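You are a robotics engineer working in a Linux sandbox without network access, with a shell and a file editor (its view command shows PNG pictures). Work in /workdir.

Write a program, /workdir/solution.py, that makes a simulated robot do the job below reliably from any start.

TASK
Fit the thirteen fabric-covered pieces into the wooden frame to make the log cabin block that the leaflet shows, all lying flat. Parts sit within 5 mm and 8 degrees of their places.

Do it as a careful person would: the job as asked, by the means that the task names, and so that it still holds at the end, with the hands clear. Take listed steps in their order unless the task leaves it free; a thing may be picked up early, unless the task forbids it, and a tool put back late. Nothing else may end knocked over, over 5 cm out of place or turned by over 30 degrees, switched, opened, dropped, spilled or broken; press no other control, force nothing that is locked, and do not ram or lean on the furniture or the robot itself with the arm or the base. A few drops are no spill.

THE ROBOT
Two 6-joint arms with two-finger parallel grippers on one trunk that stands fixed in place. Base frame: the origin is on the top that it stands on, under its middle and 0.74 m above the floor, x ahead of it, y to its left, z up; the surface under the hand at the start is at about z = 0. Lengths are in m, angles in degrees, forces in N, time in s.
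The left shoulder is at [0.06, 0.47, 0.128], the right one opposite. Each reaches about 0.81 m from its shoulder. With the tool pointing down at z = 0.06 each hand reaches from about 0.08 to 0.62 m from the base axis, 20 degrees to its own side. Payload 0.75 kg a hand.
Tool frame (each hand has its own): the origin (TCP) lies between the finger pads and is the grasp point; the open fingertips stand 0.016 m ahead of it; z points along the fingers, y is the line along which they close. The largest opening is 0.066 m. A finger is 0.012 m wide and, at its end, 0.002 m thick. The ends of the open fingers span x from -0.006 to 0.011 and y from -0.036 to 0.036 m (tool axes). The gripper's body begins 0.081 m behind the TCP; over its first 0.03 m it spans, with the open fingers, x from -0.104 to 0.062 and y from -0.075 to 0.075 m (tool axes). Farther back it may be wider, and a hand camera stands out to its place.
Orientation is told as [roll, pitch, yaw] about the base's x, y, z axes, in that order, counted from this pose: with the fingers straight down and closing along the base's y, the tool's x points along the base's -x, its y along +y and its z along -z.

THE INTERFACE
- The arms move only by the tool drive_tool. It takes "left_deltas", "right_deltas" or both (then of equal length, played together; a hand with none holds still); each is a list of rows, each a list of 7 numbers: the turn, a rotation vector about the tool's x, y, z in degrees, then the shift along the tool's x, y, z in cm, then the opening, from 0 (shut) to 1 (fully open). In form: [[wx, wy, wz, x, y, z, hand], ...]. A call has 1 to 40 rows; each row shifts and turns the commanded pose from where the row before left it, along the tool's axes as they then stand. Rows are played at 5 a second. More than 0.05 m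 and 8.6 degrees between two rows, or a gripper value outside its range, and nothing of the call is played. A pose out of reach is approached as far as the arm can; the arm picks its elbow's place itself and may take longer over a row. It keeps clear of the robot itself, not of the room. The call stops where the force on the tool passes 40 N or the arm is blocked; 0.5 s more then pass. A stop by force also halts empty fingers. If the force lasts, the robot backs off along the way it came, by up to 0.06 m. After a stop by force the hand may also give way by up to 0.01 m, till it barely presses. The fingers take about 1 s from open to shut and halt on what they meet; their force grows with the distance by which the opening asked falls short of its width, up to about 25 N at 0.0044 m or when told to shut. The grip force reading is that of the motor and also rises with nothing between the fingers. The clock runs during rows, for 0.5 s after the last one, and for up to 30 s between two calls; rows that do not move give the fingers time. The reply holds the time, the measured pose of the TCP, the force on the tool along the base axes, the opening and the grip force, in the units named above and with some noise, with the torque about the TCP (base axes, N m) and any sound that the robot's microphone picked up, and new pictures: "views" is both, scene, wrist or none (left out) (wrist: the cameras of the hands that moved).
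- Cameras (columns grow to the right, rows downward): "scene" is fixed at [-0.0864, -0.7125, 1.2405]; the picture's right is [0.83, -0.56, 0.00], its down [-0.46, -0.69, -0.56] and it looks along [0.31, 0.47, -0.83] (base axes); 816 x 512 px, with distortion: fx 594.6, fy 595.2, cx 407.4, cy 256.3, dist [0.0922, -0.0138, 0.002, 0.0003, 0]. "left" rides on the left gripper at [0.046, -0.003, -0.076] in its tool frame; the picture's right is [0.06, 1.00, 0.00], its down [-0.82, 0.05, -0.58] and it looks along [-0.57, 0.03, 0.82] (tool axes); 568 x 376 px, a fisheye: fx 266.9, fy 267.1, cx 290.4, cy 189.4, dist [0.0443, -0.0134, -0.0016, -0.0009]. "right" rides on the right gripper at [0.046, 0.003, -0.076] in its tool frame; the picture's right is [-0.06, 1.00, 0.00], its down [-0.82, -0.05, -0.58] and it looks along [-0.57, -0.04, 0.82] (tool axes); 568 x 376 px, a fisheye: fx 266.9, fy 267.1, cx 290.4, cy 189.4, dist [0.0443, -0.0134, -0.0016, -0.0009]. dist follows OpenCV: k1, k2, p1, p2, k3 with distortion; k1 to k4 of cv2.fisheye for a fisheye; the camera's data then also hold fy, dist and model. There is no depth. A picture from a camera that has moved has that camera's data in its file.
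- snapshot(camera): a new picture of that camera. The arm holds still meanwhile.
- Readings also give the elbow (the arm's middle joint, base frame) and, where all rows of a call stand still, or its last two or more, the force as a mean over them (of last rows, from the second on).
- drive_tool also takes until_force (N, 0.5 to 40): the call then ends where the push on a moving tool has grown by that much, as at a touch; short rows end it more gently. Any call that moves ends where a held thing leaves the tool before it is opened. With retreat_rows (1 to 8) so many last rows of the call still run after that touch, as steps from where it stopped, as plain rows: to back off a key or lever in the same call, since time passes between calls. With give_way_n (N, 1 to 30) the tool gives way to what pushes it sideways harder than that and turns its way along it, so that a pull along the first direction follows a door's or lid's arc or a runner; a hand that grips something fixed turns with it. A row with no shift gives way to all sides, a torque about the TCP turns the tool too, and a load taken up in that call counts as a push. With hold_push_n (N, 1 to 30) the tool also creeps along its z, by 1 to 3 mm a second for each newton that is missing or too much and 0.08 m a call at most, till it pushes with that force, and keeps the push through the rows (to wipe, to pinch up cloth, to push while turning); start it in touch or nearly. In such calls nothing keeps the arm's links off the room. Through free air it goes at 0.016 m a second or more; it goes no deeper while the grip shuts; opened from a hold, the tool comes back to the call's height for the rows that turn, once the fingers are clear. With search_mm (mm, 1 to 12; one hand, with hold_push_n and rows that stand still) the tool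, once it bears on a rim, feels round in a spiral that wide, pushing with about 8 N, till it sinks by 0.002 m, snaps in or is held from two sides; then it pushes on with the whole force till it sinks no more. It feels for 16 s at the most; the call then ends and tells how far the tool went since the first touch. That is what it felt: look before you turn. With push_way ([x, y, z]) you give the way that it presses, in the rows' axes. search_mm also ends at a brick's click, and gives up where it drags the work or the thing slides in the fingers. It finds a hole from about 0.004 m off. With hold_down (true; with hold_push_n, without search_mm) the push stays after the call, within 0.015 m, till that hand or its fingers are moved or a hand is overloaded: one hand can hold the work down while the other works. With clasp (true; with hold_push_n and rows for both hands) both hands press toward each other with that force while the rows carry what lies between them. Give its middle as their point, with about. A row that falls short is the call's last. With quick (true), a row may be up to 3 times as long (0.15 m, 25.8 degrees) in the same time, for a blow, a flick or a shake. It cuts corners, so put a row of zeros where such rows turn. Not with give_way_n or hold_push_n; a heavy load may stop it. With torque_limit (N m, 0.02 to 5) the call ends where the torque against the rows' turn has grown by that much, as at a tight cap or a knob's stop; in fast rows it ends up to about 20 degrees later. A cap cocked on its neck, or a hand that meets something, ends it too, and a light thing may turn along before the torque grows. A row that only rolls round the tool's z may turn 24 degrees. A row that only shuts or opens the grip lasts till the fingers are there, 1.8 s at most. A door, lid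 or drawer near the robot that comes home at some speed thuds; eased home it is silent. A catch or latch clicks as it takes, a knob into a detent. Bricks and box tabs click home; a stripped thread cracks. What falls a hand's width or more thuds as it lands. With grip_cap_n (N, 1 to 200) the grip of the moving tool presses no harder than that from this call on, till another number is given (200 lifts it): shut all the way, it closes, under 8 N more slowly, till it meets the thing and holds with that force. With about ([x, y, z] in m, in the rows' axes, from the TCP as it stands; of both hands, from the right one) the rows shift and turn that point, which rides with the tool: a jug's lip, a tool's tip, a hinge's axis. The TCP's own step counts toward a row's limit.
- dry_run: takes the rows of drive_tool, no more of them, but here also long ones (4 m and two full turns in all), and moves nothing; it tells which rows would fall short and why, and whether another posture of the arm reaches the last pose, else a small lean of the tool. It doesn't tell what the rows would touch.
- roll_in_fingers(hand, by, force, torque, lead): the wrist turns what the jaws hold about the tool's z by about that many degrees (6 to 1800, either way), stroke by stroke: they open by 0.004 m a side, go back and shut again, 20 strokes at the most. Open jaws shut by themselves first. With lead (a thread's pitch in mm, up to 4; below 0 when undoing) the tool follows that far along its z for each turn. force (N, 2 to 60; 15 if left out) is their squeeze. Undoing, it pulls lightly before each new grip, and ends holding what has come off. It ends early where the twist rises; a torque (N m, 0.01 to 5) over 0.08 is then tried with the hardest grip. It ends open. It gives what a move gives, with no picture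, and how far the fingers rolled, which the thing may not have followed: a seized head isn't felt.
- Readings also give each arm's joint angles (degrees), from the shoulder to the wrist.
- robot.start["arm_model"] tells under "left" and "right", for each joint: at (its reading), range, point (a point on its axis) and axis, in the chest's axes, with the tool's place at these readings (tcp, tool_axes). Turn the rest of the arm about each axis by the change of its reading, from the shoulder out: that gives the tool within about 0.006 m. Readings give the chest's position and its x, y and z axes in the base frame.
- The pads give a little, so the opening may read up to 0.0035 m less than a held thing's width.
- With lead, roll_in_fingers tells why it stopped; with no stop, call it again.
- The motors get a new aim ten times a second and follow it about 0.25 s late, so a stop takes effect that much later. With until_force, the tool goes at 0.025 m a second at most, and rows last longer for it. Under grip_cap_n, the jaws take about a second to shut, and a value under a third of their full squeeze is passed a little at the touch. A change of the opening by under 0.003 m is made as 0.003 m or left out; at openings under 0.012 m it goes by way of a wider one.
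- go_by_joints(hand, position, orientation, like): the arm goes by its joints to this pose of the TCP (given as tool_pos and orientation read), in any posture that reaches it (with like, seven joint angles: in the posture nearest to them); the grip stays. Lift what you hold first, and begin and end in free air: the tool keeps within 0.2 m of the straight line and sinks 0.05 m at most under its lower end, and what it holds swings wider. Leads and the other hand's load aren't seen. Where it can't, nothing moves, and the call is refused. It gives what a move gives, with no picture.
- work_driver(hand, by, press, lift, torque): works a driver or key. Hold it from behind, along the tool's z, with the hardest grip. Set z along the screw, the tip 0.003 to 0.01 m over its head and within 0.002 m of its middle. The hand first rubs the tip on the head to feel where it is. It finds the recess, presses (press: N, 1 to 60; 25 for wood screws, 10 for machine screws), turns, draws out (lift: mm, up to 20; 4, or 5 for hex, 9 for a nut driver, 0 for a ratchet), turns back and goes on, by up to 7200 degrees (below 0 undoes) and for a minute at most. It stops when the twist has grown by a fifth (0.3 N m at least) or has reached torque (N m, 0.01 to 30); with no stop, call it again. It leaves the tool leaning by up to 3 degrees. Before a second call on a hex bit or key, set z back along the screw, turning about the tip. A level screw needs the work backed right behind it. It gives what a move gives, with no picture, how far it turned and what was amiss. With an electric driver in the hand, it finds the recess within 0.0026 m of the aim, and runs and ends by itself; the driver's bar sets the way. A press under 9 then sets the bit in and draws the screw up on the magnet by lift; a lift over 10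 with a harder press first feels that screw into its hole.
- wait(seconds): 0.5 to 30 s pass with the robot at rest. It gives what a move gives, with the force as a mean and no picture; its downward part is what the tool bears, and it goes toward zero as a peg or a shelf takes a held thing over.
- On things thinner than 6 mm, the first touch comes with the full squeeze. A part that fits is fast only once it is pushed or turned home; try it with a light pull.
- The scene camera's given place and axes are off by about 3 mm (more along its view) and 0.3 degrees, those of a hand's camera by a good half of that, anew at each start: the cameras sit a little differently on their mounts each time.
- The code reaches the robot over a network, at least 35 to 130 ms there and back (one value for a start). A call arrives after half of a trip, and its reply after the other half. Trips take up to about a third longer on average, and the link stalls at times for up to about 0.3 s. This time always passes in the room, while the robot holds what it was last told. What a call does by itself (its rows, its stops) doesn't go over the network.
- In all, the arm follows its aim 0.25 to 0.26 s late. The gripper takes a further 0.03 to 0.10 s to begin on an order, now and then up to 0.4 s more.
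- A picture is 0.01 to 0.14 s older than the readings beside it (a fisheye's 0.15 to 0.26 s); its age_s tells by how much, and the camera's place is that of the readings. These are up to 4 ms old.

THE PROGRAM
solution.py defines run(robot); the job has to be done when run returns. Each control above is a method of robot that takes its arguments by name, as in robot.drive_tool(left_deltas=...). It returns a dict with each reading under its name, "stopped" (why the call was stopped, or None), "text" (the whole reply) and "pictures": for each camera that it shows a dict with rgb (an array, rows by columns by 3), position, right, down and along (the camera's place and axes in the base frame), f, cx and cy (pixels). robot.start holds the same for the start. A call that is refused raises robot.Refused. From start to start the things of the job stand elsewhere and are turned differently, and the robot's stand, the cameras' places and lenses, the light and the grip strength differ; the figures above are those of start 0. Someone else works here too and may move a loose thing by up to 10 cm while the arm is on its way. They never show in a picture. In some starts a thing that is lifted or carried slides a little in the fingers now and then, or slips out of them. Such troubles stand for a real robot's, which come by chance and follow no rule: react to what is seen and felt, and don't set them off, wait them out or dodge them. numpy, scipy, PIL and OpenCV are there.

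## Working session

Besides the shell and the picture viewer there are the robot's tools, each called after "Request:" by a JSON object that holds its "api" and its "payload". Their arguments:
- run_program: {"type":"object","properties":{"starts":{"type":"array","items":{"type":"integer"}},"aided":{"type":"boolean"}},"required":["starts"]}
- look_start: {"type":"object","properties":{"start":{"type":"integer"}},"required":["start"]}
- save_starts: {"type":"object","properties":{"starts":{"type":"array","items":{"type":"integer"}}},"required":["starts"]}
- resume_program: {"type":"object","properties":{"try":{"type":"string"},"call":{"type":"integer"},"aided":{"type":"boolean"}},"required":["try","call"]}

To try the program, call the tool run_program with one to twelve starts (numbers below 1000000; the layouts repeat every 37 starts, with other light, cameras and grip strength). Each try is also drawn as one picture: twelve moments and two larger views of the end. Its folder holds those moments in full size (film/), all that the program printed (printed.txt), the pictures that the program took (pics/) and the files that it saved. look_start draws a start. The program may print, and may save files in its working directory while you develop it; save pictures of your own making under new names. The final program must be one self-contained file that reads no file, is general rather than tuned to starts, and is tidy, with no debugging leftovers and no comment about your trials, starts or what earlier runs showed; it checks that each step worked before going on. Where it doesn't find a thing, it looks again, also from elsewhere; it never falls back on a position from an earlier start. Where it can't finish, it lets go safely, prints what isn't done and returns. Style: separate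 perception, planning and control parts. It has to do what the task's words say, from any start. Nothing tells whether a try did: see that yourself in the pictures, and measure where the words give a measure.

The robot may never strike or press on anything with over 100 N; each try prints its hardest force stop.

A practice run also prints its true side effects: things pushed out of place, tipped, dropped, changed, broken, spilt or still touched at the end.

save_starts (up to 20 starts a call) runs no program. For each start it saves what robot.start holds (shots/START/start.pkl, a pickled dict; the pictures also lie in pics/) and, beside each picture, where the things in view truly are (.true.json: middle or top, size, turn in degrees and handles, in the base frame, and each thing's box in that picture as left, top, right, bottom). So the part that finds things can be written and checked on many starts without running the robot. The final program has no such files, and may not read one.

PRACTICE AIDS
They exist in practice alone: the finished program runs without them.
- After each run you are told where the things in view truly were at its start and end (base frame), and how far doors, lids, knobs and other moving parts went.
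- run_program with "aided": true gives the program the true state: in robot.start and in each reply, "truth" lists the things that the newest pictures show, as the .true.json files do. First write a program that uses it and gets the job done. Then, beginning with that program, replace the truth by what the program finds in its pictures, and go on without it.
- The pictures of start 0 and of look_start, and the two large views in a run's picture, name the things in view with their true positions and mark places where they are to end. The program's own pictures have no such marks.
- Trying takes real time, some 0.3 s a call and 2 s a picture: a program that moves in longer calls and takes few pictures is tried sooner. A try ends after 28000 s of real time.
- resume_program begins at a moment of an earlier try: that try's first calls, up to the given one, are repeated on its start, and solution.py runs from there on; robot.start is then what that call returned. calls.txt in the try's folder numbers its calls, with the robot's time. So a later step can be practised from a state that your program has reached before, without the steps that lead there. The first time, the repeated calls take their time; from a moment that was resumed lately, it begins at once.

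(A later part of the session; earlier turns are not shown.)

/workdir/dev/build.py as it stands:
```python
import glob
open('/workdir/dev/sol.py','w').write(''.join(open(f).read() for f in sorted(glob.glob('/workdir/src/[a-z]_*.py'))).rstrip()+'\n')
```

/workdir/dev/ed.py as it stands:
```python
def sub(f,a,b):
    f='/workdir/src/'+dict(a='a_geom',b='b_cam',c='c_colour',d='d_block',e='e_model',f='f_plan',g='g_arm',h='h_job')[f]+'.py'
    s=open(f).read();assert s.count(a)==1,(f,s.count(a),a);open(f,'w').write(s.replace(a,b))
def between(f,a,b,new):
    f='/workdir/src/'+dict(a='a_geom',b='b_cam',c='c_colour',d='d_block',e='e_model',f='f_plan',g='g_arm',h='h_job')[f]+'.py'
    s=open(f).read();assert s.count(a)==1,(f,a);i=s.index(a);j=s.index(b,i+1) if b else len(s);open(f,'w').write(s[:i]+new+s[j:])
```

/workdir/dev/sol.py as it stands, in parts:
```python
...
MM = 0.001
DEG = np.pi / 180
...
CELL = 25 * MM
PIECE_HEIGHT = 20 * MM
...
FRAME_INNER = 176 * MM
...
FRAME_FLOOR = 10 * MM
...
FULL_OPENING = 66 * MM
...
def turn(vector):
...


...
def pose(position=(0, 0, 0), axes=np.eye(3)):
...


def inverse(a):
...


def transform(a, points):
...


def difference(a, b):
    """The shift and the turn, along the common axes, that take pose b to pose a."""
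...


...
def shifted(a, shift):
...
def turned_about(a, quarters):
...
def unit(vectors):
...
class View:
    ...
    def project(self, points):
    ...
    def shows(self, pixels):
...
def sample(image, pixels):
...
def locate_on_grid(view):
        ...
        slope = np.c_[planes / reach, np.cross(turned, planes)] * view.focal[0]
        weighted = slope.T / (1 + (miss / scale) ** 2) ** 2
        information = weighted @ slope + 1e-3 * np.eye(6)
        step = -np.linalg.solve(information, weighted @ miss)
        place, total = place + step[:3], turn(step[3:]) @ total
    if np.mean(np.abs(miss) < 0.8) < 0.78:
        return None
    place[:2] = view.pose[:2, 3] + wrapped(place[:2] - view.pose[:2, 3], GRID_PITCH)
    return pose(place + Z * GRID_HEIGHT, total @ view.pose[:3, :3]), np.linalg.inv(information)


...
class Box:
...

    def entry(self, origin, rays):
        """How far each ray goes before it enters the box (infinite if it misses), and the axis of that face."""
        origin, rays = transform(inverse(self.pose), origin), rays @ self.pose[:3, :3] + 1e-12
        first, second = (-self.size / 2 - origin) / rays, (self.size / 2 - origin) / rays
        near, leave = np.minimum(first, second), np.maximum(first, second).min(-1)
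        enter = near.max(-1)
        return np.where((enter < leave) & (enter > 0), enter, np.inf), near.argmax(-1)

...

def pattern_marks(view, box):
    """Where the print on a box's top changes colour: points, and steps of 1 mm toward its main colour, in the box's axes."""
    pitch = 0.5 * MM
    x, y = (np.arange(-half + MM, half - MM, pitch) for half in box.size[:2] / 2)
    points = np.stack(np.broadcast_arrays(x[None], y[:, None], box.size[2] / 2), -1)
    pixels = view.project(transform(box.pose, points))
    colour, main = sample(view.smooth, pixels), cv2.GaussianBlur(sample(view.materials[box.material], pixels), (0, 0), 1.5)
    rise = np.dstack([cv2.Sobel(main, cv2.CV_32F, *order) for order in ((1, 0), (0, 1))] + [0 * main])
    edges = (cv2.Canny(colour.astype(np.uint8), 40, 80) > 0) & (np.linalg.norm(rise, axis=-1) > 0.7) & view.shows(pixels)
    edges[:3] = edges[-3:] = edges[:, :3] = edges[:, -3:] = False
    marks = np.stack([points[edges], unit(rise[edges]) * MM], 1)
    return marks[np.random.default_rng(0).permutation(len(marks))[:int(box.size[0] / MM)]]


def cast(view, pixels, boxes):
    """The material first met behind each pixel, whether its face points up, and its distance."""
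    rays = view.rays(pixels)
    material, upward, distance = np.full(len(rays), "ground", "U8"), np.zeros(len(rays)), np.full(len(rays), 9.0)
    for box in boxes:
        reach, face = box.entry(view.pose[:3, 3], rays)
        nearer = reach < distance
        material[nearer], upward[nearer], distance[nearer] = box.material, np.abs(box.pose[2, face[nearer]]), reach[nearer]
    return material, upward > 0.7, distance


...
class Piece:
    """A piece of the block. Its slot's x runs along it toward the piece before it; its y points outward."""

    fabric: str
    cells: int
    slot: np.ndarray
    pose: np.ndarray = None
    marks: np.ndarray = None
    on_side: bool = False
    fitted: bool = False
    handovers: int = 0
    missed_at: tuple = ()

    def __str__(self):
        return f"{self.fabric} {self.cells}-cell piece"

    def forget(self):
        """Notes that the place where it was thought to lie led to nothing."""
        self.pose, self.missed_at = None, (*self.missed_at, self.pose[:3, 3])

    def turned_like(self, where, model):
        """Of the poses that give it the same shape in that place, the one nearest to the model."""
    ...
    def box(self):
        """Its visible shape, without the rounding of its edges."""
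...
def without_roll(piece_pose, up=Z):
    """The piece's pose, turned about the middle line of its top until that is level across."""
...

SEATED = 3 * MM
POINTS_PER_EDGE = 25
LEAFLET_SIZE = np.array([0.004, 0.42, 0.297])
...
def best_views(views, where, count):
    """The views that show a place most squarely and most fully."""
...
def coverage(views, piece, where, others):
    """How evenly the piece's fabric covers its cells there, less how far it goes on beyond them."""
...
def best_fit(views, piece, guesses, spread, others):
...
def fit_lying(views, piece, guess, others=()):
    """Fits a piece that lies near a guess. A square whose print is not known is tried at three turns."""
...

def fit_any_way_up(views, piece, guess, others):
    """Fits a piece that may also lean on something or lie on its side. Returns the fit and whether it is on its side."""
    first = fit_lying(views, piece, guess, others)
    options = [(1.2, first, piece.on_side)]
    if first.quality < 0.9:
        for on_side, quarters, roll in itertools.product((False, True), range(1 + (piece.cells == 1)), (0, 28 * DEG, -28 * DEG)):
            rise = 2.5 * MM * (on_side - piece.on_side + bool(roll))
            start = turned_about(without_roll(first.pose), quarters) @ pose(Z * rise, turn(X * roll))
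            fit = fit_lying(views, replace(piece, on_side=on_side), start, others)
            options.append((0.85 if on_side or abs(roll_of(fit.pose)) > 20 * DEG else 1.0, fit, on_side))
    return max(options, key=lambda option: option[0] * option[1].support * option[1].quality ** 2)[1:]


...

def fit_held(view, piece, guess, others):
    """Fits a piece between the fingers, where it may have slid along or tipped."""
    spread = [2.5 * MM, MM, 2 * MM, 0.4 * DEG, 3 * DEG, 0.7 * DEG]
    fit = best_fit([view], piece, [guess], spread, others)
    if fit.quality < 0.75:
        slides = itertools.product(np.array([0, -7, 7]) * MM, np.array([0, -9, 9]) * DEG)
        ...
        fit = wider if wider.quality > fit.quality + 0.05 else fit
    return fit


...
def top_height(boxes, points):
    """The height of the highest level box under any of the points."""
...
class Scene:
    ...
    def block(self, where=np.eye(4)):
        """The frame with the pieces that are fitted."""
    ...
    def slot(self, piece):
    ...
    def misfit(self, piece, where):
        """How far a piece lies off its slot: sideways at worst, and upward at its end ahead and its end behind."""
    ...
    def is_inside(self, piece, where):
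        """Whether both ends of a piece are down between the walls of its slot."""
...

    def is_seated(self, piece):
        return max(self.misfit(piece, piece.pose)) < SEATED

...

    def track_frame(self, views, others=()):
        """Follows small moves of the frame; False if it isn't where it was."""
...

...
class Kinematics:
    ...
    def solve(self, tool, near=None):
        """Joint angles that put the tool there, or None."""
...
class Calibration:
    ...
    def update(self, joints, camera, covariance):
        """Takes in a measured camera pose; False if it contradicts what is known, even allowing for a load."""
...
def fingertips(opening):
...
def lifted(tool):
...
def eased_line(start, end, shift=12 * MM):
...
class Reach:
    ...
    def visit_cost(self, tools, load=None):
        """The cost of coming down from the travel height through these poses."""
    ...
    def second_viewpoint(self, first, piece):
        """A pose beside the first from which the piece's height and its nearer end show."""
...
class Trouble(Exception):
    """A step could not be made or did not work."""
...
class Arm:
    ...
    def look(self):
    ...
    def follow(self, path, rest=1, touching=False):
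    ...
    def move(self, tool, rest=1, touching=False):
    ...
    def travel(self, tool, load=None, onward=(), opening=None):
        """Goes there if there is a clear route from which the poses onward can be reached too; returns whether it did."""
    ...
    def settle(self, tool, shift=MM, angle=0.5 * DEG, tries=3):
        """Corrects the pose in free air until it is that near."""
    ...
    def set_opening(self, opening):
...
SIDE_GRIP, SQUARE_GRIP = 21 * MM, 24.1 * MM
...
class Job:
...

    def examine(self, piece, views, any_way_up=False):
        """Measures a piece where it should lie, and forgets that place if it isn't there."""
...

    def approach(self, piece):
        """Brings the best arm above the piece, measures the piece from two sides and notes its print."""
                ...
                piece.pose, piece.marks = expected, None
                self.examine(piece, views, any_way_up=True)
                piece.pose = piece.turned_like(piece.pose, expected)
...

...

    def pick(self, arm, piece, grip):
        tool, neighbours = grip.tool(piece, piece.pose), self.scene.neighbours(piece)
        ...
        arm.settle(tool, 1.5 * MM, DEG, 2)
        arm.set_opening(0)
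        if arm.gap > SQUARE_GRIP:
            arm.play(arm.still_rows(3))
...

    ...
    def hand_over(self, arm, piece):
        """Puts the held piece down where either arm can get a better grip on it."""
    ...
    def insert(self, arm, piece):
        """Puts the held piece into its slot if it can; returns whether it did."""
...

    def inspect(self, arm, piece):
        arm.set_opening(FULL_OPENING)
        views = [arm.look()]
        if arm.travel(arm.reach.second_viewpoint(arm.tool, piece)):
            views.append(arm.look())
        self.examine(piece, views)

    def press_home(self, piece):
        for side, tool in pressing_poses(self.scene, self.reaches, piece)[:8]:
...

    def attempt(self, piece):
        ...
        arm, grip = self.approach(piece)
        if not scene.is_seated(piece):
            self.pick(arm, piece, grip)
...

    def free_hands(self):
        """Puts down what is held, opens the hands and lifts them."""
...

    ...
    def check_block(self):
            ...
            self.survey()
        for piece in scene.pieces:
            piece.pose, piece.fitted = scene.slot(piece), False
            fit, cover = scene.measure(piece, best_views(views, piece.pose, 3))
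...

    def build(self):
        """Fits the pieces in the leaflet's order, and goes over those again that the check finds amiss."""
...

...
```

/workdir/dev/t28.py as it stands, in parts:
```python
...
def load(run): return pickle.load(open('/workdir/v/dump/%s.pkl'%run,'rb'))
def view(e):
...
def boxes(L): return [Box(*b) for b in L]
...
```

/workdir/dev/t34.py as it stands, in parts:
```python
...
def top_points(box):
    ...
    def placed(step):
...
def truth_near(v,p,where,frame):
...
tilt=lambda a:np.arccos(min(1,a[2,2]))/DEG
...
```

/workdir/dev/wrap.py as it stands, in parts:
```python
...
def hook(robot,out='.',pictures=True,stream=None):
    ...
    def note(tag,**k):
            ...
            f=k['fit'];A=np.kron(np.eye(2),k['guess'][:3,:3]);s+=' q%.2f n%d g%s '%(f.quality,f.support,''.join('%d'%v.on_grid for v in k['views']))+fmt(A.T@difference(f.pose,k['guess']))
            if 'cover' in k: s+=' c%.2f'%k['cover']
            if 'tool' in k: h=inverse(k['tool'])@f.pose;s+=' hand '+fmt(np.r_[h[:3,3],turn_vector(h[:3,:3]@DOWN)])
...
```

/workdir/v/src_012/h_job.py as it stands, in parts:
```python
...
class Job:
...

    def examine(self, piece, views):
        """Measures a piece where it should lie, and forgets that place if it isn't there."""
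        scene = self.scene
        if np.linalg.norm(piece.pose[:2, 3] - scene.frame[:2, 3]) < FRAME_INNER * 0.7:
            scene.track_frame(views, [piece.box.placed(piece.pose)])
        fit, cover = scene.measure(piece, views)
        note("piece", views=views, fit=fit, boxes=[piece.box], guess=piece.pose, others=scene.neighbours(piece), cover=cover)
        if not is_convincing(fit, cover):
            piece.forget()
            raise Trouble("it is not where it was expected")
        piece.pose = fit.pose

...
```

```bash
cd /workdir/dev; cat > /tmp/e.py <<'E'
import sys;sys.path.insert(0,'/workdir/dev')
from ed import *
between('c','def pattern_marks','    pixels = view.project(transform(box.pose, points))','''def pattern_marks(view, box):
    """Where the print on a box's top changes colour: points, and steps of 1 mm toward its main colour, in the box's axes."""
    points = box.top_points(0.5 * MM, MM)
''')
sub('c','''    def entry(self, origin, rays):''','''    def top_points(self, spacing, margin):
        """A grid of points on its top, in its own axes."""
        x, y = (np.arange(margin - half, half - margin, spacing) for half in self.size[:2] / 2)
        return np.stack(np.broadcast_arrays(x[None], y[:, None], self.size[2] / 2), -1)

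    def entry(self, origin, rays):''')
sub('c','''def cast(view, pixels, boxes):''','''def pattern_detail(view, points):
    """The fine pattern that a view shows on a grid of points, and where it is not hidden."""
    pixels = view.project(points)
    colour = np.log(sample(view.smooth, pixels) + 20)
    seen = cv2.erode(view.shows(pixels).astype(np.uint8), np.ones((7, 7), np.uint8)) > 0
    return cv2.GaussianBlur(colour, (0, 0), 0.8) - cv2.GaussianBlur(colour, (0, 0), 3), seen


def match_top(views, box):
    """Raises and tilts a box until two views agree on the print on its top. Returns their likeness and its pose."""
    points, top = box.top_points(0.7 * MM, 1.5 * MM), pose(Z * box.size[2] / 2)
    probes = np.array([0.3 * MM, DEG, DEG * CELL / box.size[0]])
    prior = np.diag(np.array([5 * MM, 8 * DEG, 8 * DEG]) ** -2)

    def moved(step):
        return box.pose @ top @ pose(Z * step[0], turn(np.r_[step[1:], 0])) @ inverse(top)

    def compare(step, seen=None):
        details, shown = zip(*(pattern_detail(view, transform(moved(step), points)) for view in views))
        seen = shown[0] & shown[1] if seen is None else seen
        return unit(details[0][seen].ravel()) - unit(details[1][seen].ravel()), seen

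    def likeness(step):
        miss, seen = compare(step)
        return float(1 - miss @ miss / 2) * min(1, seen.sum() / 200)

    def refined(start):
        step = start
        for _ in range(6):
            miss, seen = compare(step)
            slope = np.array([compare(step + probe, seen)[0] - compare(step - probe, seen)[0] for probe in np.diag(probes)]).T / (2 * probes)
            weighted = slope.T * seen.sum() / 50 / (miss @ miss + 0.02)
            step = step - np.linalg.solve(weighted @ slope + prior, weighted @ miss + prior @ (step - start))
        return step

    rises = np.arange(-8, 23, 2) * MM
    step = refined(max((np.array([rise, 0, 0]) for rise in rises), key=likeness))
    if likeness(step) < 0.85:
        starts = itertools.product(rises, np.array([0, -25, 25]) * DEG, np.array([0, -8, 8, -16, 16]) * MM / box.size[0])
        step = max(step, refined(max(map(np.array, starts), key=likeness)), key=likeness)
    return likeness(step), moved(step) @ pose(-Z * 0.5 * MM)


def cast(view, pixels, boxes):''')
between('d','def fit_any_way_up','def fit_held','''def fit_in_plane(views, piece, guess, others):
    """Fits a piece whose height and tilt are known."""
    return best_fit(views, piece, [guess], [2.5 * MM, 2.5 * MM, 0.3 * MM, 1.5 * DEG, 0.75 * DEG / piece.cells, 4 * DEG], others)


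def fit_either_way_up(views, piece, guess, others):
    """Fits a piece whose top's plane is known. Returns the fit and whether the piece is on its side."""
    options = [(1.2, fit_in_plane(views, piece, guess, others), piece.on_side)]
    for on_side, quarters in itertools.product((False, True), range(1 + (piece.cells == 1))):
        if options[0][1].quality < 0.9 and (on_side != piece.on_side or on_side and quarters):
            start = turned_about(guess, quarters) @ pose(Z * (piece.on_side - on_side) * (CELL - PIECE_HEIGHT) / 2)
            options.append((0.85 if on_side else 1.0, fit_in_plane(views, replace(piece, on_side=on_side), start, others), on_side))
    return max(options, key=lambda option: option[0] * option[1].support * option[1].quality ** 2)[1:]


''')
between('d','    def is_seated(self, piece):','    def track_frame','''    def rise(self, piece):
        return max(self.misfit(piece, piece.pose)[1:])

    def measure(self, piece, views):
        """Measures a piece from two views, near where it should lie; False if it isn't there."""
        neighbours, slotted = self.neighbours(piece), self.is_inside(piece, piece.pose)
        likeness, guess = match_top(views, piece.box.placed(piece.pose)) if slotted else (0, None)
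        if likeness > ALIKE:
            fit = fit_in_plane(views, piece, guess, neighbours)
        else:
            slotted = False
            likeness, guess = match_top(views, piece.box.placed(fit_lying(views, piece, piece.pose, neighbours).pose))
            fit, piece.on_side = fit_either_way_up(views, piece, guess, neighbours)
        cover = coverage(views, piece, fit.pose, neighbours)
        note("piece", views=views, fit=fit, boxes=[piece.box], guess=piece.pose, others=neighbours, cover=cover, likeness=likeness)
        outlined = fit.quality > 0.45 and fit.quality + cover > 0.9 or slotted and cover > 0.8
        found = likeness > ALIKE and outlined and fit.pose[2, 3] > PIECE_HEIGHT / 2 - 4 * MM
        piece.pose = fit.pose if found else piece.pose
        return found

''')
sub('d','SEATED = 3 * MM\n','FLUSH, SEATED = 2.5 * MM, 4.5 * MM\nALIKE = 0.65\n')
sub('d','''    fitted: bool = False
''','''    fitted: bool = False
    jammed: bool = False
''')
sub('b','''view.pose[:3, :3]), np.linalg.inv(information)''','''view.pose[:3, :3]), np.linalg.inv(information) * (1 + (600 / len(pixels)) ** 3)''')
between('h','    def examine(self','    def approach','''    def examine(self, piece, views):
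        """Measures a piece where it should lie, and forgets that place if it isn't there."""
        scene = self.scene
        if np.linalg.norm(piece.pose[:2, 3] - scene.frame[:2, 3]) < FRAME_INNER * 0.7:
            scene.track_frame(views, [piece.box.placed(piece.pose)])
        if not scene.measure(piece, views):
            piece.forget()
            raise Trouble("it is not where it was expected")

''')
sub('h','self.examine(piece, views, any_way_up=True)','self.examine(piece, views)')
between('h','    def pick(self','        arm.set_opening(0)\n        if arm.gap > SQUARE_GRIP','''    def grip_target(self, piece, grip, opening):
        """The tool's pose for a grip, raised so that the fingertips stay off the frame and the fitted pieces."""
        tool = grip.tool(piece, piece.pose)
        tips = transform(tool, fingertips(opening + MM))
        rise = max(0.0, top_height(self.scene.block(self.scene.frame), tips) + MM - tips[:, 2].min())
        if rise > 4.5 * MM:
            raise Trouble("there is no room for the fingers beside it")
        return shifted(tool, Z * rise)

    def reach_round(self, arm, piece, grip):
        """Lowers the open fingers round a piece, with a last look from just above it."""
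        neighbours = self.scene.neighbours(piece)
        opening = grip.opening(piece, piece.pose, neighbours)
        tool = self.grip_target(piece, grip, opening)
        if arm.reach.visit_cost([tool]) == np.inf:
            raise Trouble("it needs another grip")
        arm.opening, near = opening, shifted(tool, Z * 18 * MM)
        arm.follow(eased_line(arm.tool, lifted(tool)) + eased_line(lifted(tool), near), rest=0)
        arm.settle(near, 1.5 * MM, DEG)
        views = [arm.look()]
        fit = fit_in_plane(views, piece, piece.pose, neighbours)
        note("near", views=views, fit=fit, boxes=[piece.box], guess=piece.pose, others=neighbours)
        if fit.quality < 0.45:
            raise Trouble("it no longer lies under the hand")
        piece.pose = fit.pose
        tool = self.grip_target(piece, grip, opening)
        arm.settle(shifted(tool, Z * 18 * MM), 2 * MM, 1.5 * DEG, 2)
        arm.move(tool, rest=0)
        arm.settle(tool, 1.5 * MM, DEG, 2)
        return tool

    def pick(self, arm, piece, grip):
        tool = self.reach_round(arm, piece, grip)
''')
between('h','    def inspect(self','    def press_home','''    def inspect(self, arm, piece):
        arm.set_opening(FULL_OPENING)
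        first = arm.look()
        if not arm.travel(arm.reach.second_viewpoint(arm.tool, piece)):
            raise Trouble("it could not be seen from a second place")
        self.examine(piece, [first, arm.look()])

''')
between('h','        if not scene.is_seated(piece):','    def free_hands','''        if piece.jammed or not scene.is_inside(piece, piece.pose):
            piece.jammed = False
            self.pick(arm, piece, grip)
            if not (grip.direct and self.insert(arm, piece)):
                return self.hand_over(arm, piece)
        for _ in range(2):
            if scene.is_inside(piece, piece.pose) and scene.rise(piece) > FLUSH:
                self.press_home(piece)
        note("result", piece=str(piece), misfit=np.round(np.array(scene.misfit(piece, piece.pose)) / MM, 1))
        piece.fitted = scene.is_inside(piece, piece.pose) and scene.rise(piece) < SEATED
        piece.jammed = not piece.fitted

''')
between('h','        for piece in scene.pieces:\n            piece.pose, piece.fitted','    def build','''        amiss = []
        for piece in scene.pieces:
            piece.pose, piece.marks, piece.fitted = scene.slot(piece), None, False
            seen = scene.measure(piece, best_views(views, piece.pose, 2))
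            note("check", piece=str(piece), seen=seen, misfit=np.round(np.array(scene.misfit(piece, piece.pose)) / MM, 1))
            if not (seen and scene.is_inside(piece, piece.pose) and scene.rise(piece) < SEATED):
                amiss.append(piece)
            piece.pose, piece.on_side, piece.fitted = scene.slot(piece), False, True
        for piece in amiss:
            piece.fitted = False

''')
E
python3 /tmp/e.py; python3 build.py; grep -n "is_convincing\|is_seated\|any_way_up" ../src/*.py
sed -i "s/if 'cover' in k: s+=' c%.2f'%k\['cover'\]/if 'cover' in k: s+=' c%.2f l%.2f'%(k['cover'],k['likeness'])/" wrap.py
cat > t37.py <<'E'
"""new measure on dumps, then the held fits with the new marks"""
from t32 import *
from t34 import truth_near,tilt
import sol
last={}
def note(tag,**k): last.update(k)
sol.note=note
class S(Scene):
    def neighbours(s,p): return s.O
for run in sys.argv[1:]:
    p=None
    for e in load(run):
        b=e['boxes'][0]
        if e['tag']=='piece' and len(e['views'])==2:
            V=[view(v) for v in e['views']];sc=S();sc.O=boxes(e['others']);sc.frame=sc.O[0].pose@pose(-Z*FRAME_FLOOR/2)
            for q in sc.pieces: q.fitted=any(np.abs((sc.slot(q)-o.pose)).max()<1e-6 for o in sc.O)
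            old=p;p=[q for q in sc.pieces if (q.fabric,q.cells)==(b[2],round(b[1][0]/CELL))][0];p.pose=e['guess'];p.marks=None if b[3] is None else old.marks
            t0=time.time();ok=sc.measure(p,V);f=last['fit'];tr=truth_near(V[-1],p,f.pose,sc.frame) or (0,0)
            print('\n'+run[9:],e['n'],'%s%d'%(p.fabric[:2],p.cells),'ok' if ok else 'NO','SIDE'*p.on_side,'q%.2f>%.2f c%.2f l%.2f dz%.1f t%.0f/%d'%(e['q'],f.quality,last['cover'],last['likeness'],f.pose[2,3]/MM-tr[0],tilt(f.pose),tr[1]),np.round(np.array(sc.misfit(p,p.pose))/MM,1) if sc.is_inside(p,e['guess']) else '','%.1fs'%(time.time()-t0),end=' ',flush=True)
            p.pose=p.turned_like(p.pose,e['pose']);corr=inverse(e['pose'])@p.pose;held=None
            if b[3] is None: p.marks=pattern_marks(V[1],p.box.placed(p.pose))
        elif e['tag']=='held' and p is not None and (p.cells<4):
            v=view(e['views'][0]);g=e['guess']@corr if held is None else e['tool']@held
            if held is None:
                h=inverse(e['tool'])@g;al=unit(h[:3,0]*(1,0,1));g=e['tool']@pose(h[:3,3]*(1,0,1),np.column_stack([al,Y,np.cross(al,Y)]))
            f=fit_held(v,p,g,boxes(e['others']));held=without_roll(inverse(e['tool'])@f.pose,-Z);d=np.kron(np.eye(2),g[:3,:3]).T@difference(f.pose,g)
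            print('| %.2f>%.2f %.1f %.1f %.0f'%(e['q'],f.quality,d[0]/MM,d[2]/MM,d[4]/DEG),end=' ')
E
(python3 t37.py 014_start37 014_start42 014_start43 014_start50 > /tmp/s1 &  python3 t37.py 014_start59 014_start62 014_start67 014_start72 >/tmp/s2; wait); cat /tmp/s1 /tmp/s2 | grep -v "^.. [0-9]* ..[4-7] ok  q.\...>\(0\.[89]\|1\)"
```

```text
37 102 bl6 NO  q0.00>0.00 c0.00 l0.11 dz14.2 t5/0  0.7s 
37 400 ye3 ok  q0.94>0.94 c0.98 l0.99 dz0.1 t1/0  0.4s | 0.88>0.89 -0.1 -0.1 0 | 0.86>0.90 0.4 -3.2 1 | 0.89>0.94 0.2 -0.3 -1 | 0.92>0.95 -0.5 0.7 1 
37 430 ye3 ok  q0.96>0.97 c0.97 l0.98 dz-0.1 t1/0 [ 0.9  0.  -0.3] 0.3s 
37 438 te3 ok  q0.93>0.90 c0.98 l0.97 dz0.0 t9/8  0.5s | 0.93>0.93 0.5 -0.3 0 
37 458 te3 ok  q0.93>0.92 c0.86 l0.98 dz-0.4 t1/0  0.4s | 0.90>0.89 0.4 0.3 0 | 0.93>0.92 -0.4 0.4 1 | 0.90>0.92 -0.1 0.3 -0 | 0.94>0.93 0.2 -0.2 -0 
37 489 te3 ok  q0.97>0.96 c0.97 l0.97 dz0.2 t2/0 [1.1 0.1 0.2] 0.2s 
37 494 te2 ok  q0.93>0.91 c0.95 l0.99 dz-0.4 t2/0  0.2s | 0.95>0.92 0.2 -0.2 1 | 0.96>0.86 0.0 0.3 -0 | 0.98>0.92 0.1 -0.6 1 | 0.95>0.92 -0.4 0.9 1 
37 520 te2 ok  q0.97>0.97 c0.96 l0.99 dz0.3 t3/0 [1.4 0.4 0.2] 0.2s 
37 528 wh2 ok  q0.95>0.96 c0.92 l0.97 dz0.5 t1/0  0.5s | 0.79>0.79 0.4 -0.8 0 | 0.72>0.79 -0.2 0.1 1 | 0.77>0.80 0.1 -0.1 -0 | 0.78>0.81 -0.4 0.2 -1 
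37 553 wh2 ok  q0.94>0.93 c0.87 l0.98 dz0.5 t3/0 [ 0.3  1.  -0.1] 0.2s 
37 561 wh1 ok  q0.91>0.87 c1.00 l0.98 dz0.1 t0/0  0.3s | 0.66>0.72 2.6 -0.4 -1 
37 578 wh1 ok  q0.96>0.93 c1.00 l1.00 dz-0.1 t1/0  0.2s | 0.68>0.63 0.8 -1.5 -1 | 0.80>0.79 -0.1 0.4 0 | 0.81>0.81 -0.3 0.8 -1 | 0.70>0.65 0.5 -1.4 0 
37 603 wh1 ok  q0.94>0.88 c0.95 l0.99 dz-0.4 t1/0 [ 0.8 -0.7 -0.1] 0.1s 
37 611 re1 ok  q0.86>0.85 c1.00 l0.98 dz-1.0 t3/0  0.2s | 0.97>0.97 1.3 -1.2 -2 
37 633 re1 ok  q0.86>0.87 c1.00 l0.97 dz0.3 t3/0  0.2s | 0.89>0.91 1.2 -2.1 1 | 0.84>0.91 0.6 -0.5 -1 | 0.78>0.83 -0.6 0.4 1 | 0.84>0.90 -0.9 0.9 1 
37 662 re1 ok  q0.74>0.88 c1.00 l0.98 dz0.7 t1/0 [1.4 0.9 0.9] 0.1s 
37 717 te3 ok  q1.00>0.95 c0.97 l0.98 dz-0.3 t2/0 [ 1.4 -0.2 -0.5] 0.1s 
37 722 te2 ok  q0.92>0.96 c0.94 l0.98 dz0.2 t1/0 [ 0.9 -0.1  0.5] 0.1s 
37 727 wh2 ok  q0.99>0.68 c0.91 l0.97 dz-0.3 t5/0 [ 1.1 -1.1  0.4] 0.1s 
37 732 re1 ok  q0.92>0.29 c1.00 l0.99 dz-0.3 t1/0 [ 0.5 -0.2 -0.2] 0.1s 
42 330 ye3 ok  q0.81>0.80 c0.92 l0.81 dz0.8 t7/7  0.7s | 0.75>0.68 0.5 -0.8 -0 | 0.78>0.78 0.7 -0.7 -1 | 0.80>0.77 -0.1 0.1 -0 | 0.86>0.82 -0.8 0.9 0 
42 360 ye3 ok  q0.88>0.89 c0.88 l0.91 dz0.2 t3/0 [1.  0.2 0.1] 0.2s 
42 367 te3 ok  q0.98>0.94 c0.59 l0.97 dz-0.4 t5/5  0.4s | 0.50>0.48 0.2 -0.3 -0 | 0.56>0.58 -0.2 0.3 0 | 0.52>0.54 -0.0 0.1 0 | 0.47>0.54 -0.2 0.2 -0 
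42 395 te3 ok  q0.64>0.64 c0.98 l0.98 dz0.6 t2/0 [0.8 0.8 0.4] 0.2s 
42 402 te2 ok  q0.86>0.87 c0.98 l0.97 dz-0.5 t4/0  0.2s | 0.78>0.74 -0.0 -0.3 0 
42 424 te2 ok  q0.99>0.99 c1.00 l0.98 dz0.0 t2/0  0.2s | 0.78>0.72 -0.1 -0.9 0 | 0.82>0.74 -0.1 -0.9 2 | 0.79>0.76 0.2 -0.6 -0 | 0.72>0.68 -0.5 1.7 -0 
42 452 te2 ok  q0.98>1.00 c0.95 l0.96 dz-0.2 t2/0 [ 0.3  0.2 -0.6] 0.1s 
42 457 wh2 ok  q0.87>0.89 c0.93 l0.98 dz-0.2 t5/7  0.2s | 0.73>0.78 0.1 -0.0 2 | 0.46>0.50 0.7 -0.5 1 | 0.44>0.46 0.0 -0.1 0 | 0.58>0.63 -1.2 0.8 -1 
42 487 wh2 ok  q0.66>0.58 c0.94 l0.99 dz0.2 t2/0 [1.6 0.4 0.1] 0.2s 
42 494 wh1 ok  q0.95>0.78 c0.87 l0.98 dz-0.6 t5/0  0.5s | 0.60>0.61 1.4 -0.4 -1 | 0.47>0.44 -0.4 0.3 0 | 0.31>0.33 -0.1 0.2 0 
42 521 wh1 ok  q0.96>0.95 c1.00 l0.99 dz-0.5 t4/0  0.2s | 0.76>0.76 1.3 -1.2 1 | 0.51>0.53 -0.4 0.6 -0 | 0.59>0.57 -0.3 0.4 -2 | 0.60>0.56 0.8 -1.4 1 | 0.55>0.56 0.0 0.1 1 | 0.54>0.57 0.2 -0.5 1 | 0.40>0.39 -0.7 0.7 1 
42 563 wh1 ok  q0.88>0.96 c1.00 l0.99 dz-0.9 t4/0 [ 2.3 -0.2 -0.2] 0.1s 
42 571 re1 ok  q0.89>0.88 c1.00 l0.98 dz-0.3 t2/0  0.2s 
42 576 re1 ok  q0.94>0.92 c1.00 l0.98 dz-0.3 t2/0  0.1s | 0.69>0.76 3.0 0.2 -1 
42 595 re1 ok  q0.95>0.93 c1.00 l0.95 dz-0.2 t1/0  0.2s | 0.92>0.92 1.9 -1.4 1 | 0.89>0.91 0.2 -0.2 -0 | 0.86>0.86 -1.0 0.9 1 | 0.90>0.90 -1.6 1.3 1 
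42 625 re1 ok  q0.65>0.67 c0.97 l0.99 dz0.1 t3/0 [ 3.5  0.5 -0.4] 0.1s 
42 632 re1 ok  q0.98>0.99 c1.00 l0.96 dz0.0 t2/0 [ 3.2  0.2 -0.2] 0.1s 
42 646 re1 ok  q0.86>0.83 c1.00 l0.94 dz-1.2 t15/0 [ 1.3  1.6 -4.7] 0.1s 
42 672 ye3 ok  q1.00>0.95 c0.88 l0.97 dz1.1 t2/0 [0.9 0.  2.2] 0.1s 
42 677 wh2 ok  q0.99>0.99 c0.95 l0.98 dz-0.1 t4/0 [ 1.2  0.1 -0.4] 0.1s 
42 682 wh1 ok  q1.00>0.78 c0.93 l0.98 dz0.2 t4/0 [ 0.9 -0.6  1. ] 0.1s 
42 695 wh1 ok  q0.97>0.30 c0.99 l0.91 dz3.6 t23/0 [ 3.5  6.7 -1. ] 0.1s 
42 700 re1 ok  q0.96>0.95 c1.00 l0.97 dz-0.2 t2/0 [ 1.3 -0.6  0.3] 0.1s 
42 715 re1 ok  q0.95>0.13 c1.00 l0.95 dz-0.3 t2/0 [ 1.6  0.1 -0.7] 0.0s 
42 736 wh2 ok  q1.00>0.97 c0.93 l0.99 dz0.3 t4/0 [ 1.1  0.7 -0.1] 0.1s 
43 317 ye3 ok  q0.84>0.83 c0.95 l0.95 dz0.0 t1/0  0.4s | 0.71>0.72 -0.6 0.7 1 | 0.74>0.73 0.2 -0.4 0 | 0.73>0.74 -0.1 0.3 -1 | 0.76>0.76 0.0 -0.2 1 
43 345 ye3 ok  q0.97>0.98 c0.90 l0.92 dz-0.4 t2/0 [ 1.5 -0.4 -0.5] 0.1s 
43 353 te3 ok  q0.92>0.89 c0.94 l0.98 dz-0.3 t3/0  0.6s | 0.95>0.87 -0.1 -0.0 0 | 0.89>0.80 0.0 0.2 0 | 0.87>0.78 -0.4 0.5 -0 | 0.87>0.78 -0.1 0.0 0 
43 380 te3 ok  q1.00>0.97 c0.97 l0.97 dz-0.2 t0/0 [ 0.7 -0.5  0. ] 0.2s 
43 387 te2 ok  q0.87>0.85 c0.96 l0.99 dz-0.5 t3/0  0.4s | 0.87>0.87 -0.1 -0.3 0 
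43 410 te2 ok  q0.81>0.89 c0.99 l0.94 dz-0.5 t6/0  0.3s | 0.76>0.79 0.2 0.9 1 | 0.70>0.87 0.2 -0.7 -1 | 0.75>0.89 -0.5 0.8 1 | 0.75>0.80 -0.1 -0.2 1 
43 439 te2 ok  q0.66>0.72 c0.96 l0.98 dz0.2 t1/0 [ 2.2  0.4 -0. ] 0.1s 
43 444 wh2 ok  q0.88>0.88 c0.94 l0.96 dz-0.5 t2/0  0.3s | 0.73>0.73 0.2 0.3 1 | 0.58>0.52 -0.1 0.3 -0 | 0.63>0.56 0.1 -0.3 0 | 0.64>0.66 -0.3 0.6 -0 
43 474 wh2 ok  q0.92>0.93 c0.93 l0.99 dz0.8 t2/0 [0.6 0.9 0.7] 0.1s 
43 481 wh1 ok  q0.94>0.92 c1.00 l0.98 dz0.1 t1/0  0.1s | 0.82>0.72 1.5 -1.7 0 | 0.56>0.54 -0.2 -0.0 -1 | 0.57>0.56 -0.3 0.4 2 | 0.80>0.83 -0.3 0.4 1 
43 512 wh1 ok  q0.92>0.94 c0.92 l0.98 dz0.6 t3/0 [1.8 0.9 0.9] 0.1s 
43 520 re1 ok  q1.00>0.97 c1.00 l0.99 dz0.1 t3/0  0.1s 
43 530 re1 NO  q0.00>0.00 c0.00 l0.85 dz-14.1 t33/0  0.3s 
43 572 re1 ok  q0.89>0.90 c1.00 l0.97 dz0.2 t1/0  0.1s | 0.93>0.92 1.6 -1.6 2 | 0.88>0.93 0.0 0.0 -0 | 0.90>0.87 -0.9 0.7 0 | 0.87>0.89 -0.8 0.6 2 
43 598 re1 ok  q0.99>0.96 c1.00 l0.97 dz-0.0 t0/0 [ 1.6 -0.1  0. ] 0.1s 
43 640 ye3 ok  q0.92>0.97 c0.96 l0.96 dz1.6 t3/0 [1.2 0.9 2.3] 0.1s 
43 646 te2 ok  q0.70>0.84 c0.95 l0.97 dz-0.9 t0/0 [ 1.4 -0.8 -1.1] 0.1s 
43 660 te2 ok  q0.78>1.00 c0.69 l0.98 dz0.5 t3/0  0.2s 
43 678 te2 ok  q0.73>0.84 c0.97 l0.99 dz-0.2 t1/0  0.1s 
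50 335 ye3 ok  q0.91>0.92 c0.92 l0.98 dz-0.3 t1/0  0.3s | 0.71>0.71 0.6 0.5 -0 | 0.83>0.84 0.2 -0.2 -0 | 0.79>0.79 -0.1 0.1 -0 | 0.77>0.79 -0.3 0.2 0 
50 370 ye3 ok  q0.97>0.97 c0.90 l0.97 dz-0.2 t1/0 [ 1.5 -0.1 -0.2] 0.2s 
50 377 te3 ok  q0.94>0.95 c0.86 l0.94 dz-0.1 t6/5  0.2s | 0.89>0.89 -0.3 0.1 -1 | 0.94>0.90 -0.0 0.0 0 | 0.92>0.91 -0.0 0.1 -0 | 0.98>0.90 -0.6 0.8 1 
50 408 te3 ok  q0.93>0.95 c0.98 l0.97 dz1.4 t3/0 [0.5 0.9 1.8] 0.2s 
50 419 te3 ok  q0.93>0.95 c0.99 l0.95 dz1.2 t4/0 [1.1 0.7 1.6] 0.2s 
50 426 te2 ok  q0.88>0.89 c0.94 l0.99 dz-0.5 t1/0  0.5s | 0.98>0.98 0.3 0.5 1 
50 452 te2 ok  q0.92>0.93 c0.94 l0.99 dz-0.1 t3/0  0.4s | 0.89>0.85 0.7 -0.6 -0 | 0.94>0.92 0.2 -0.2 -0 | 0.92>0.89 -0.3 0.5 -1 | 0.91>0.87 -0.2 0.1 1 
50 482 te2 ok  q1.00>1.00 c0.94 l0.96 dz-0.2 t4/0 [ 1.3  0.1 -0.5] 0.2s 
50 487 wh2 ok  q0.94>0.92 c0.94 l0.96 dz0.6 t2/0  0.4s 
50 498 wh2 NO  q0.00>0.00 c0.00 l0.53 dz-9.2 t39/0  0.6s 
50 539 wh2 ok  q0.96>0.96 c0.93 l0.99 dz0.1 t1/0  0.3s | 0.67>0.73 0.6 -0.6 1 | 0.86>0.86 -0.1 0.2 0 | 0.79>0.79 0.0 -0.2 -0 | 0.90>0.87 -0.5 0.6 1 
50 573 wh2 ok  q0.91>0.93 c0.94 l0.98 dz-0.2 t2/0 [ 1.4 -0.6  0.3] 0.1s 
50 581 wh1 ok  q0.87>0.87 c1.00 l0.99 dz-0.8 t23/23  0.2s 
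50 586 wh1 ok  q0.89>0.87 c0.99 l0.99 dz-0.7 t22/23  0.2s | 0.88>0.88 0.8 0.2 2 
50 614 wh1 ok  q0.94>0.94 c1.00 l0.99 dz0.9 t5/0  0.1s | 0.78>0.78 0.1 -2.6 2 | 0.81>0.77 -0.8 1.3 1 | 0.78>0.74 0.0 0.1 0 | 0.83>0.74 -0.0 0.7 -1 
50 646 wh1 ok  q0.91>0.92 c0.87 l0.99 dz-0.0 t0/0 [ 0.8  0.  -0.1] 0.1s 
50 651 re1 ok  q0.90>0.89 c1.00 l0.98 dz-0.2 t0/0  0.3s | 0.88>0.80 2.7 -1.6 1 | 0.87>0.84 0.2 -0.2 0 | 0.88>0.84 0.1 -0.1 -0 | 0.91>0.86 -0.4 0.2 1 
50 680 re1 ok  q1.00>0.97 c1.00 l0.97 dz0.3 t3/0 [ 0.4 -0.1  0.7] 0.1s 
50 700 ye3 ok  q0.85>0.83 c0.96 l0.98 dz-0.6 t1/0 [ 0.8 -0.6 -0.6] 0.1s 
50 711 ye3 ok  q0.98>0.97 c0.96 l0.98 dz-0.5 t2/0 [ 2.7 -0.3 -0.7] 0.1s 
50 719 wh2 ok  q1.00>1.00 c0.93 l0.99 dz-0.6 t4/0 [ 0.3  0.8 -1.9] 0.1s 
50 740 wh2 ok  q1.00>1.00 c0.93 l0.99 dz-0.2 t1/0 [ 0.9 -0.3 -0.1] 0.1s 
59 368 ye3 ok  q0.92>0.89 c0.94 l0.99 dz0.1 t7/8  0.3s | 0.85>0.82 -0.2 0.1 -0 | 0.83>0.81 -0.0 0.0 0 | 0.85>0.84 -0.2 0.2 0 | 0.89>0.88 -0.3 0.2 0 
59 394 ye3 ok  q0.97>0.99 c0.96 l0.99 dz-0.1 t2/0 [ 1.4 -0.2 -0.1] 0.2s 
59 401 te3 ok  q0.94>0.89 c0.94 l0.98 dz-0.5 t1/0  0.6s | 0.53>0.48 -0.1 0.1 -0 | 0.63>0.58 0.1 -0.3 0 | 0.59>0.55 -0.1 0.1 -0 | 0.61>0.56 -0.1 -0.3 1 
59 430 te3 ok  q0.51>0.51 c0.97 l0.99 dz0.8 t4/0 [1.5 0.9 0.7] 0.2s 
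59 437 te2 ok  q0.92>0.90 c0.93 l0.99 dz-0.7 t2/0  0.2s | 0.95>0.95 -0.4 0.3 1 
59 457 te2 ok  q0.98>0.98 c0.96 l0.97 dz-0.3 t0/0  0.1s | 0.84>0.82 0.1 0.1 1 | 0.90>0.88 -0.3 1.3 -0 | 0.92>0.88 0.1 -0.2 -0 | 0.91>0.91 -0.0 -0.3 0 
59 490 te2 ok  q1.00>0.99 c0.97 l0.99 dz-0.5 t1/0 [ 0.6 -0.5 -0.5] 0.2s 
59 496 wh2 ok  q0.98>0.99 c0.92 l0.99 dz-0.4 t1/0  0.1s | 0.81>0.83 0.5 0.0 1 | 0.82>0.78 -0.1 0.1 0 | 0.80>0.77 0.0 -0.1 -0 | 0.74>0.75 -0.2 0.2 1 
59 524 wh2 ok  q0.93>0.92 c0.92 l0.98 dz0.4 t2/0 [ 0.8  1.2 -0.4] 0.1s 
59 531 wh1 ok  q0.78>0.77 c1.00 l0.99 dz0.0 t2/0  0.3s | 0.88>0.82 1.0 -1.8 1 | 0.63>0.60 -0.4 0.7 -0 | 0.51>0.48 -0.1 0.1 -0 | 0.89>0.79 0.0 -0.0 -1 
59 560 wh1 ok  q0.98>0.95 c1.00 l0.99 dz0.8 t1/0 [1. 1. 1.] 0.1s 
59 567 re1 ok  q0.88>0.87 c1.00 l0.99 dz-0.3 t3/0  0.2s 
59 573 re1 ok  q0.94>0.98 c1.00 l0.99 dz0.0 t2/0  0.1s | 0.56>0.60 -0.9 0.9 -0 | 0.50>0.62 1.6 -1.2 -11 | 0.59>0.67 -0.1 2.0 -0 | 0.45>0.47 -0.2 4.4 2 | 0.62>0.63 0.5 -5.9 -2 | 0.59>0.65 -0.0 0.3 -0 | 0.52>0.53 -0.3 4.3 2 | 0.57>0.41 0.4 -4.4 -1 | 0.51>0.63 -0.1 0.5 -1 | 0.50>0.49 -0.0 4.7 2 
59 637 re1 ok  q0.41>0.50 c1.00 l0.97 dz0.1 t1/0 [1.9 0.1 0.1] 0.1s 
59 678 re1 ok  q0.96>0.54 c0.99 l0.97 dz-0.2 t4/0 [ 3.   0.3 -0.7] 0.1s 
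59 692 re1 ok  q0.88>0.96 c1.00 l0.97 dz0.1 t2/0 [ 2.1 -0.4  0.6] 0.1s 
59 718 ye3 ok  q0.72>0.88 c0.98 l0.99 dz-1.1 t0/0 [ 0.7 -1.  -1.1] 0.2s 
59 732 ye3 ok  q0.66>0.70 c0.94 l0.98 dz0.1 t1/0  0.2s 
59 747 ye3 ok  q0.84>0.65 c0.97 l0.99 dz0.0 t1/0  0.3s 
62 513 ye3 ok  q0.85>0.84 c0.72 l0.95 dz0.1 t0/0  0.8s | 0.72>0.65 0.7 -0.6 0 | 0.77>0.70 0.1 -0.1 0 | 0.75>0.67 -0.2 0.1 -0 | 0.75>0.68 -0.3 0.1 -0 
62 541 ye3 ok  q0.90>0.87 c0.96 l0.96 dz0.6 t0/0 [0.8 0.7 0.5] 0.2s 
62 546 te3 ok  q0.89>0.85 c0.82 l0.98 dz-0.6 t2/0  0.4s | 0.88>0.86 -0.2 -0.3 0 | 0.99>0.98 -0.2 0.8 0 | 0.86>0.86 0.1 -0.1 0 | 0.96>0.96 -0.4 0.4 0 
62 573 te3 ok  q0.87>0.86 c0.94 l0.98 dz1.2 t2/0 [0.7 0.3 2. ] 0.1s 
62 581 te2 ok  q0.84>0.81 c0.94 l0.99 dz-0.7 t1/0  0.5s | 0.94>0.94 0.3 0.3 1 
62 600 te2 ok  q0.93>0.92 c0.97 l0.98 dz-1.0 t0/0  0.1s | 0.89>0.87 0.1 0.2 0 | 0.90>0.91 -0.1 0.4 -0 | 0.88>0.91 -0.0 -0.0 0 | 0.90>0.91 0.0 -0.2 0 
62 629 te2 ok  q0.97>0.97 c0.92 l0.97 dz-1.0 t0/0 [ 1.6 -1.2 -0.8] 0.2s 
62 634 wh2 ok  q0.91>0.90 c0.94 l0.97 dz0.1 t2/0  0.2s | 0.72>0.76 0.4 0.2 -0 | 0.73>0.73 0.0 0.0 -0 | 0.71>0.76 -0.2 0.6 -0 | 0.85>0.84 -0.4 0.1 1 
62 664 wh2 ok  q0.89>0.88 c0.94 l0.99 dz0.4 t4/0 [ 0.9  0.9 -0.1] 0.2s 
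62 669 wh1 ok  q0.78>0.81 c1.00 l0.99 dz-0.3 t21/21  0.2s | 0.62>0.82 0.7 -1.5 -2 | 0.53>0.64 0.2 -0.5 0 | 0.47>0.56 -0.5 1.0 -1 | 0.52>0.60 -0.3 0.2 1 
62 697 wh1 ok  q0.77>0.91 c0.90 l0.98 dz-0.7 t0/0 [ 1.5 -0.8 -0.6] 0.1s 
62 702 re1 ok  q0.92>0.90 c1.00 l0.99 dz-0.2 t2/0  0.2s | 0.62>0.54 -1.7 -2.8 5 | 0.72>0.63 0.1 -0.4 2 | 0.69>0.50 0.1 -0.3 1 | 0.62>0.55 -1.0 1.2 -0 
62 731 re1 ok  q0.82>0.52 c0.83 l0.98 dz-0.6 t2/0 [ 4.1 -0.3 -0.9] 0.1s 
62 754 ye3 ok  q0.77>0.80 c0.95 l0.98 dz-0.3 t3/0 [ 2.4 -0.4 -0.2] 0.1s 
62 764 ye3 ok  q0.90>0.92 c0.94 l0.98 dz-0.7 t0/0 [ 1.5 -0.7 -0.8] 0.1s 
62 775 ye3 ok  q0.92>0.96 c0.95 l0.99 dz-0.1 t1/0 [ 1.7 -0.2 -0.1] 0.1s 
62 785 ye3 ok  q0.87>0.95 c0.93 l0.99 dz-0.5 t0/0 [ 1.4 -0.4 -0.6] 0.1s 
67 354 ye3 ok  q0.96>0.97 c0.97 l0.92 dz0.1 t1/0  0.3s | 0.91>0.92 0.4 -0.5 0 | 0.91>0.90 -0.2 0.3 0 | 0.91>0.92 -0.0 0.2 -0 | 0.91>0.95 -0.1 0.1 -0 
67 379 ye3 ok  q0.98>0.98 c0.98 l0.98 dz-0.0 t0/0 [ 0.5 -0.   0. ] 0.2s 
67 387 te3 ok  q0.97>0.96 c0.99 l0.96 dz-0.4 t0/0  0.4s | 0.93>0.96 -0.0 0.7 0 
67 410 te3 ok  q0.86>0.85 c0.94 l0.96 dz0.2 t1/0  0.4s | 0.90>0.88 0.2 -0.1 -0 | 0.88>0.85 0.6 -0.7 -1 | 0.86>0.83 -0.3 0.4 0 | 0.95>0.90 -0.4 0.5 1 
67 440 te3 ok  q0.93>0.91 c0.93 l0.97 dz0.3 t2/0 [1.1 0.3 0.4] 0.2s 
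67 445 te2 ok  q0.92>0.89 c0.94 l0.99 dz-1.0 t1/0  0.3s | 0.76>0.81 0.3 0.2 0 | 0.78>0.77 -0.4 0.6 1 | 0.77>0.80 0.8 -0.9 -1 | 0.82>0.88 0.1 0.2 -3 
67 476 te2 ok  q0.90>0.93 c0.96 l0.99 dz-1.0 t0/0 [ 1.8 -1.  -0.9] 0.3s 
67 483 wh2 ok  q0.99>0.99 c0.96 l0.97 dz-0.1 t0/0  0.3s | 0.68>0.69 0.2 -0.6 0 | 0.75>0.79 0.0 -0.1 0 | 0.59>0.64 -0.0 -0.5 1 | 0.72>0.75 -0.2 0.8 -0 
67 514 wh2 ok  q0.94>0.96 c0.91 l0.97 dz-0.6 t2/0 [ 0.9 -1.6  0.5] 0.2s 
67 521 wh1 ok  q0.80>0.80 c1.00 l0.99 dz0.5 t19/18  0.2s | 0.71>0.74 0.8 -1.1 -2 | 0.65>0.69 0.4 -1.5 0 | 0.64>0.65 -0.1 0.2 -1 | 0.66>0.76 0.5 -0.4 -1 
67 550 wh1 ok  q0.90>0.90 c0.98 l0.99 dz-1.3 t4/0 [ 0.6 -0.5 -2.3] 0.1s 
67 558 re1 ok  q0.93>0.98 c1.00 l0.97 dz-0.0 t1/0  0.1s | 0.84>0.85 0.3 -2.8 2 
67 579 re1 ok  q0.86>0.84 c1.00 l0.99 dz-0.1 t2/0  0.2s | 0.93>0.95 1.2 -1.5 -0 | 0.92>0.93 0.4 -1.1 0 | 0.89>0.91 -0.7 0.8 1 | 0.94>0.94 -0.7 1.0 1 
67 606 re1 ok  q0.99>0.98 c1.00 l0.98 dz-0.3 t2/0 [ 1.1 -0.2 -0.2] 0.1s 
67 688 pu4 ok  q0.87>0.68 c0.85 l0.96 dz0.5 t1/0 [1.1 0.7 0.2] 0.3s 
72 43 bl7 NO  q0.47>0.27 c-0.30 l0.02 dz22.9 t24/0  1.0s 
72 52 bl7 NO  q0.56>0.55 c-1.45 l0.90 dz-0.7 t1/0  0.6s 
72 387 ye3 ok  q0.97>0.97 c0.98 l0.99 dz0.2 t18/19  0.4s 
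72 411 ye3 ok  q0.85>0.80 c0.98 l0.98 dz0.6 t1/0  0.6s | 0.85>0.89 0.7 -1.1 -0 | 0.90>0.89 -0.3 0.4 1 | 0.88>0.89 -0.0 0.2 -0 | 0.92>0.97 -0.3 0.5 1 
72 439 ye3 ok  q0.96>0.96 c0.97 l0.98 dz-0.1 t1/0 [ 1.4 -0.  -0.3] 0.2s 
72 445 te3 ok  q0.96>0.95 c0.99 l0.97 dz-0.2 t1/0  0.4s | 0.89>0.93 0.1 -0.2 0 | 0.91>0.89 0.1 -0.3 0 | 0.92>0.92 -0.0 0.1 -0 | 0.91>0.89 -0.4 0.5 0 
72 470 te3 ok  q0.95>0.94 c0.99 l0.99 dz0.6 t2/0 [0.5 0.3 0.9] 0.2s 
72 477 te2 ok  q0.86>0.87 c0.94 l0.99 dz-0.1 t0/0  0.4s | 0.96>0.95 0.9 -1.2 0 
72 502 te2 ok  q0.91>0.91 c0.95 l0.99 dz-0.5 t2/0  0.2s | 0.97>0.96 0.6 -0.2 -0 | 0.93>0.90 -0.0 0.2 0 | 0.90>0.90 -0.3 0.4 -0 | 0.96>0.95 -0.0 -0.1 0 
72 531 te2 ok  q0.99>0.99 c0.95 l0.99 dz0.0 t1/0 [0.5 0.  0.1] 0.2s 
72 536 wh2 ok  q0.99>0.97 c0.89 l0.95 dz-0.1 t2/0  0.1s | 0.85>0.91 -1.3 0.9 2 | 0.79>0.88 0.2 -0.1 -0 | 0.80>0.86 -0.1 0.1 0 | 0.78>0.80 -0.0 0.1 1 
72 572 wh2 ok  q0.79>0.81 c0.93 l0.99 dz0.6 t2/0 [0.7 0.7 0.6] 0.1s 
72 579 wh1 ok  q0.81>0.79 c1.00 l1.00 dz-0.3 t1/0  0.2s | 0.87>0.89 1.0 -0.9 1 | 0.89>0.85 0.6 -0.5 -1 | 0.65>0.65 0.1 -0.1 0 | 0.86>0.91 -0.5 0.5 -0 
72 607 wh1 ok  q0.97>1.00 c1.00 l0.99 dz0.2 t2/0 [1.  0.3 0.3] 0.1s 
72 614 re1 ok  q0.90>0.87 c1.00 l0.99 dz-0.0 t0/0  0.2s | 0.89>0.90 2.3 -2.1 0 | 0.86>0.85 -0.2 -0.1 0 | 0.83>0.83 -0.2 0.1 0 | 0.94>0.91 -0.4 0.2 1 
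72 644 re1 ok  q1.00>0.91 c1.00 l0.97 dz-0.2 t1/0 [ 1.  -0.1 -0.4] 0.1s 
72 677 wh2 ok  q0.97>0.96 c0.91 l0.99 dz0.4 t1/0 [1.  0.2 0.6] 0.1s 
72 682 wh1 ok  q0.88>1.00 c1.00 l0.99 dz-0.5 t2/0 [ 1.3 -0.1 -0.1] 0.1s 
72 703 wh2 ok  q1.00>0.98 c0.92 l0.98 dz0.0 t1/0 [ 1.5  0.5 -0.5] 0.1s 
72 708 wh1 ok  q0.85>1.00 c1.00 l0.99 dz0.2 t1/0 [0.7 0.3 0.3] 0.1s 
```

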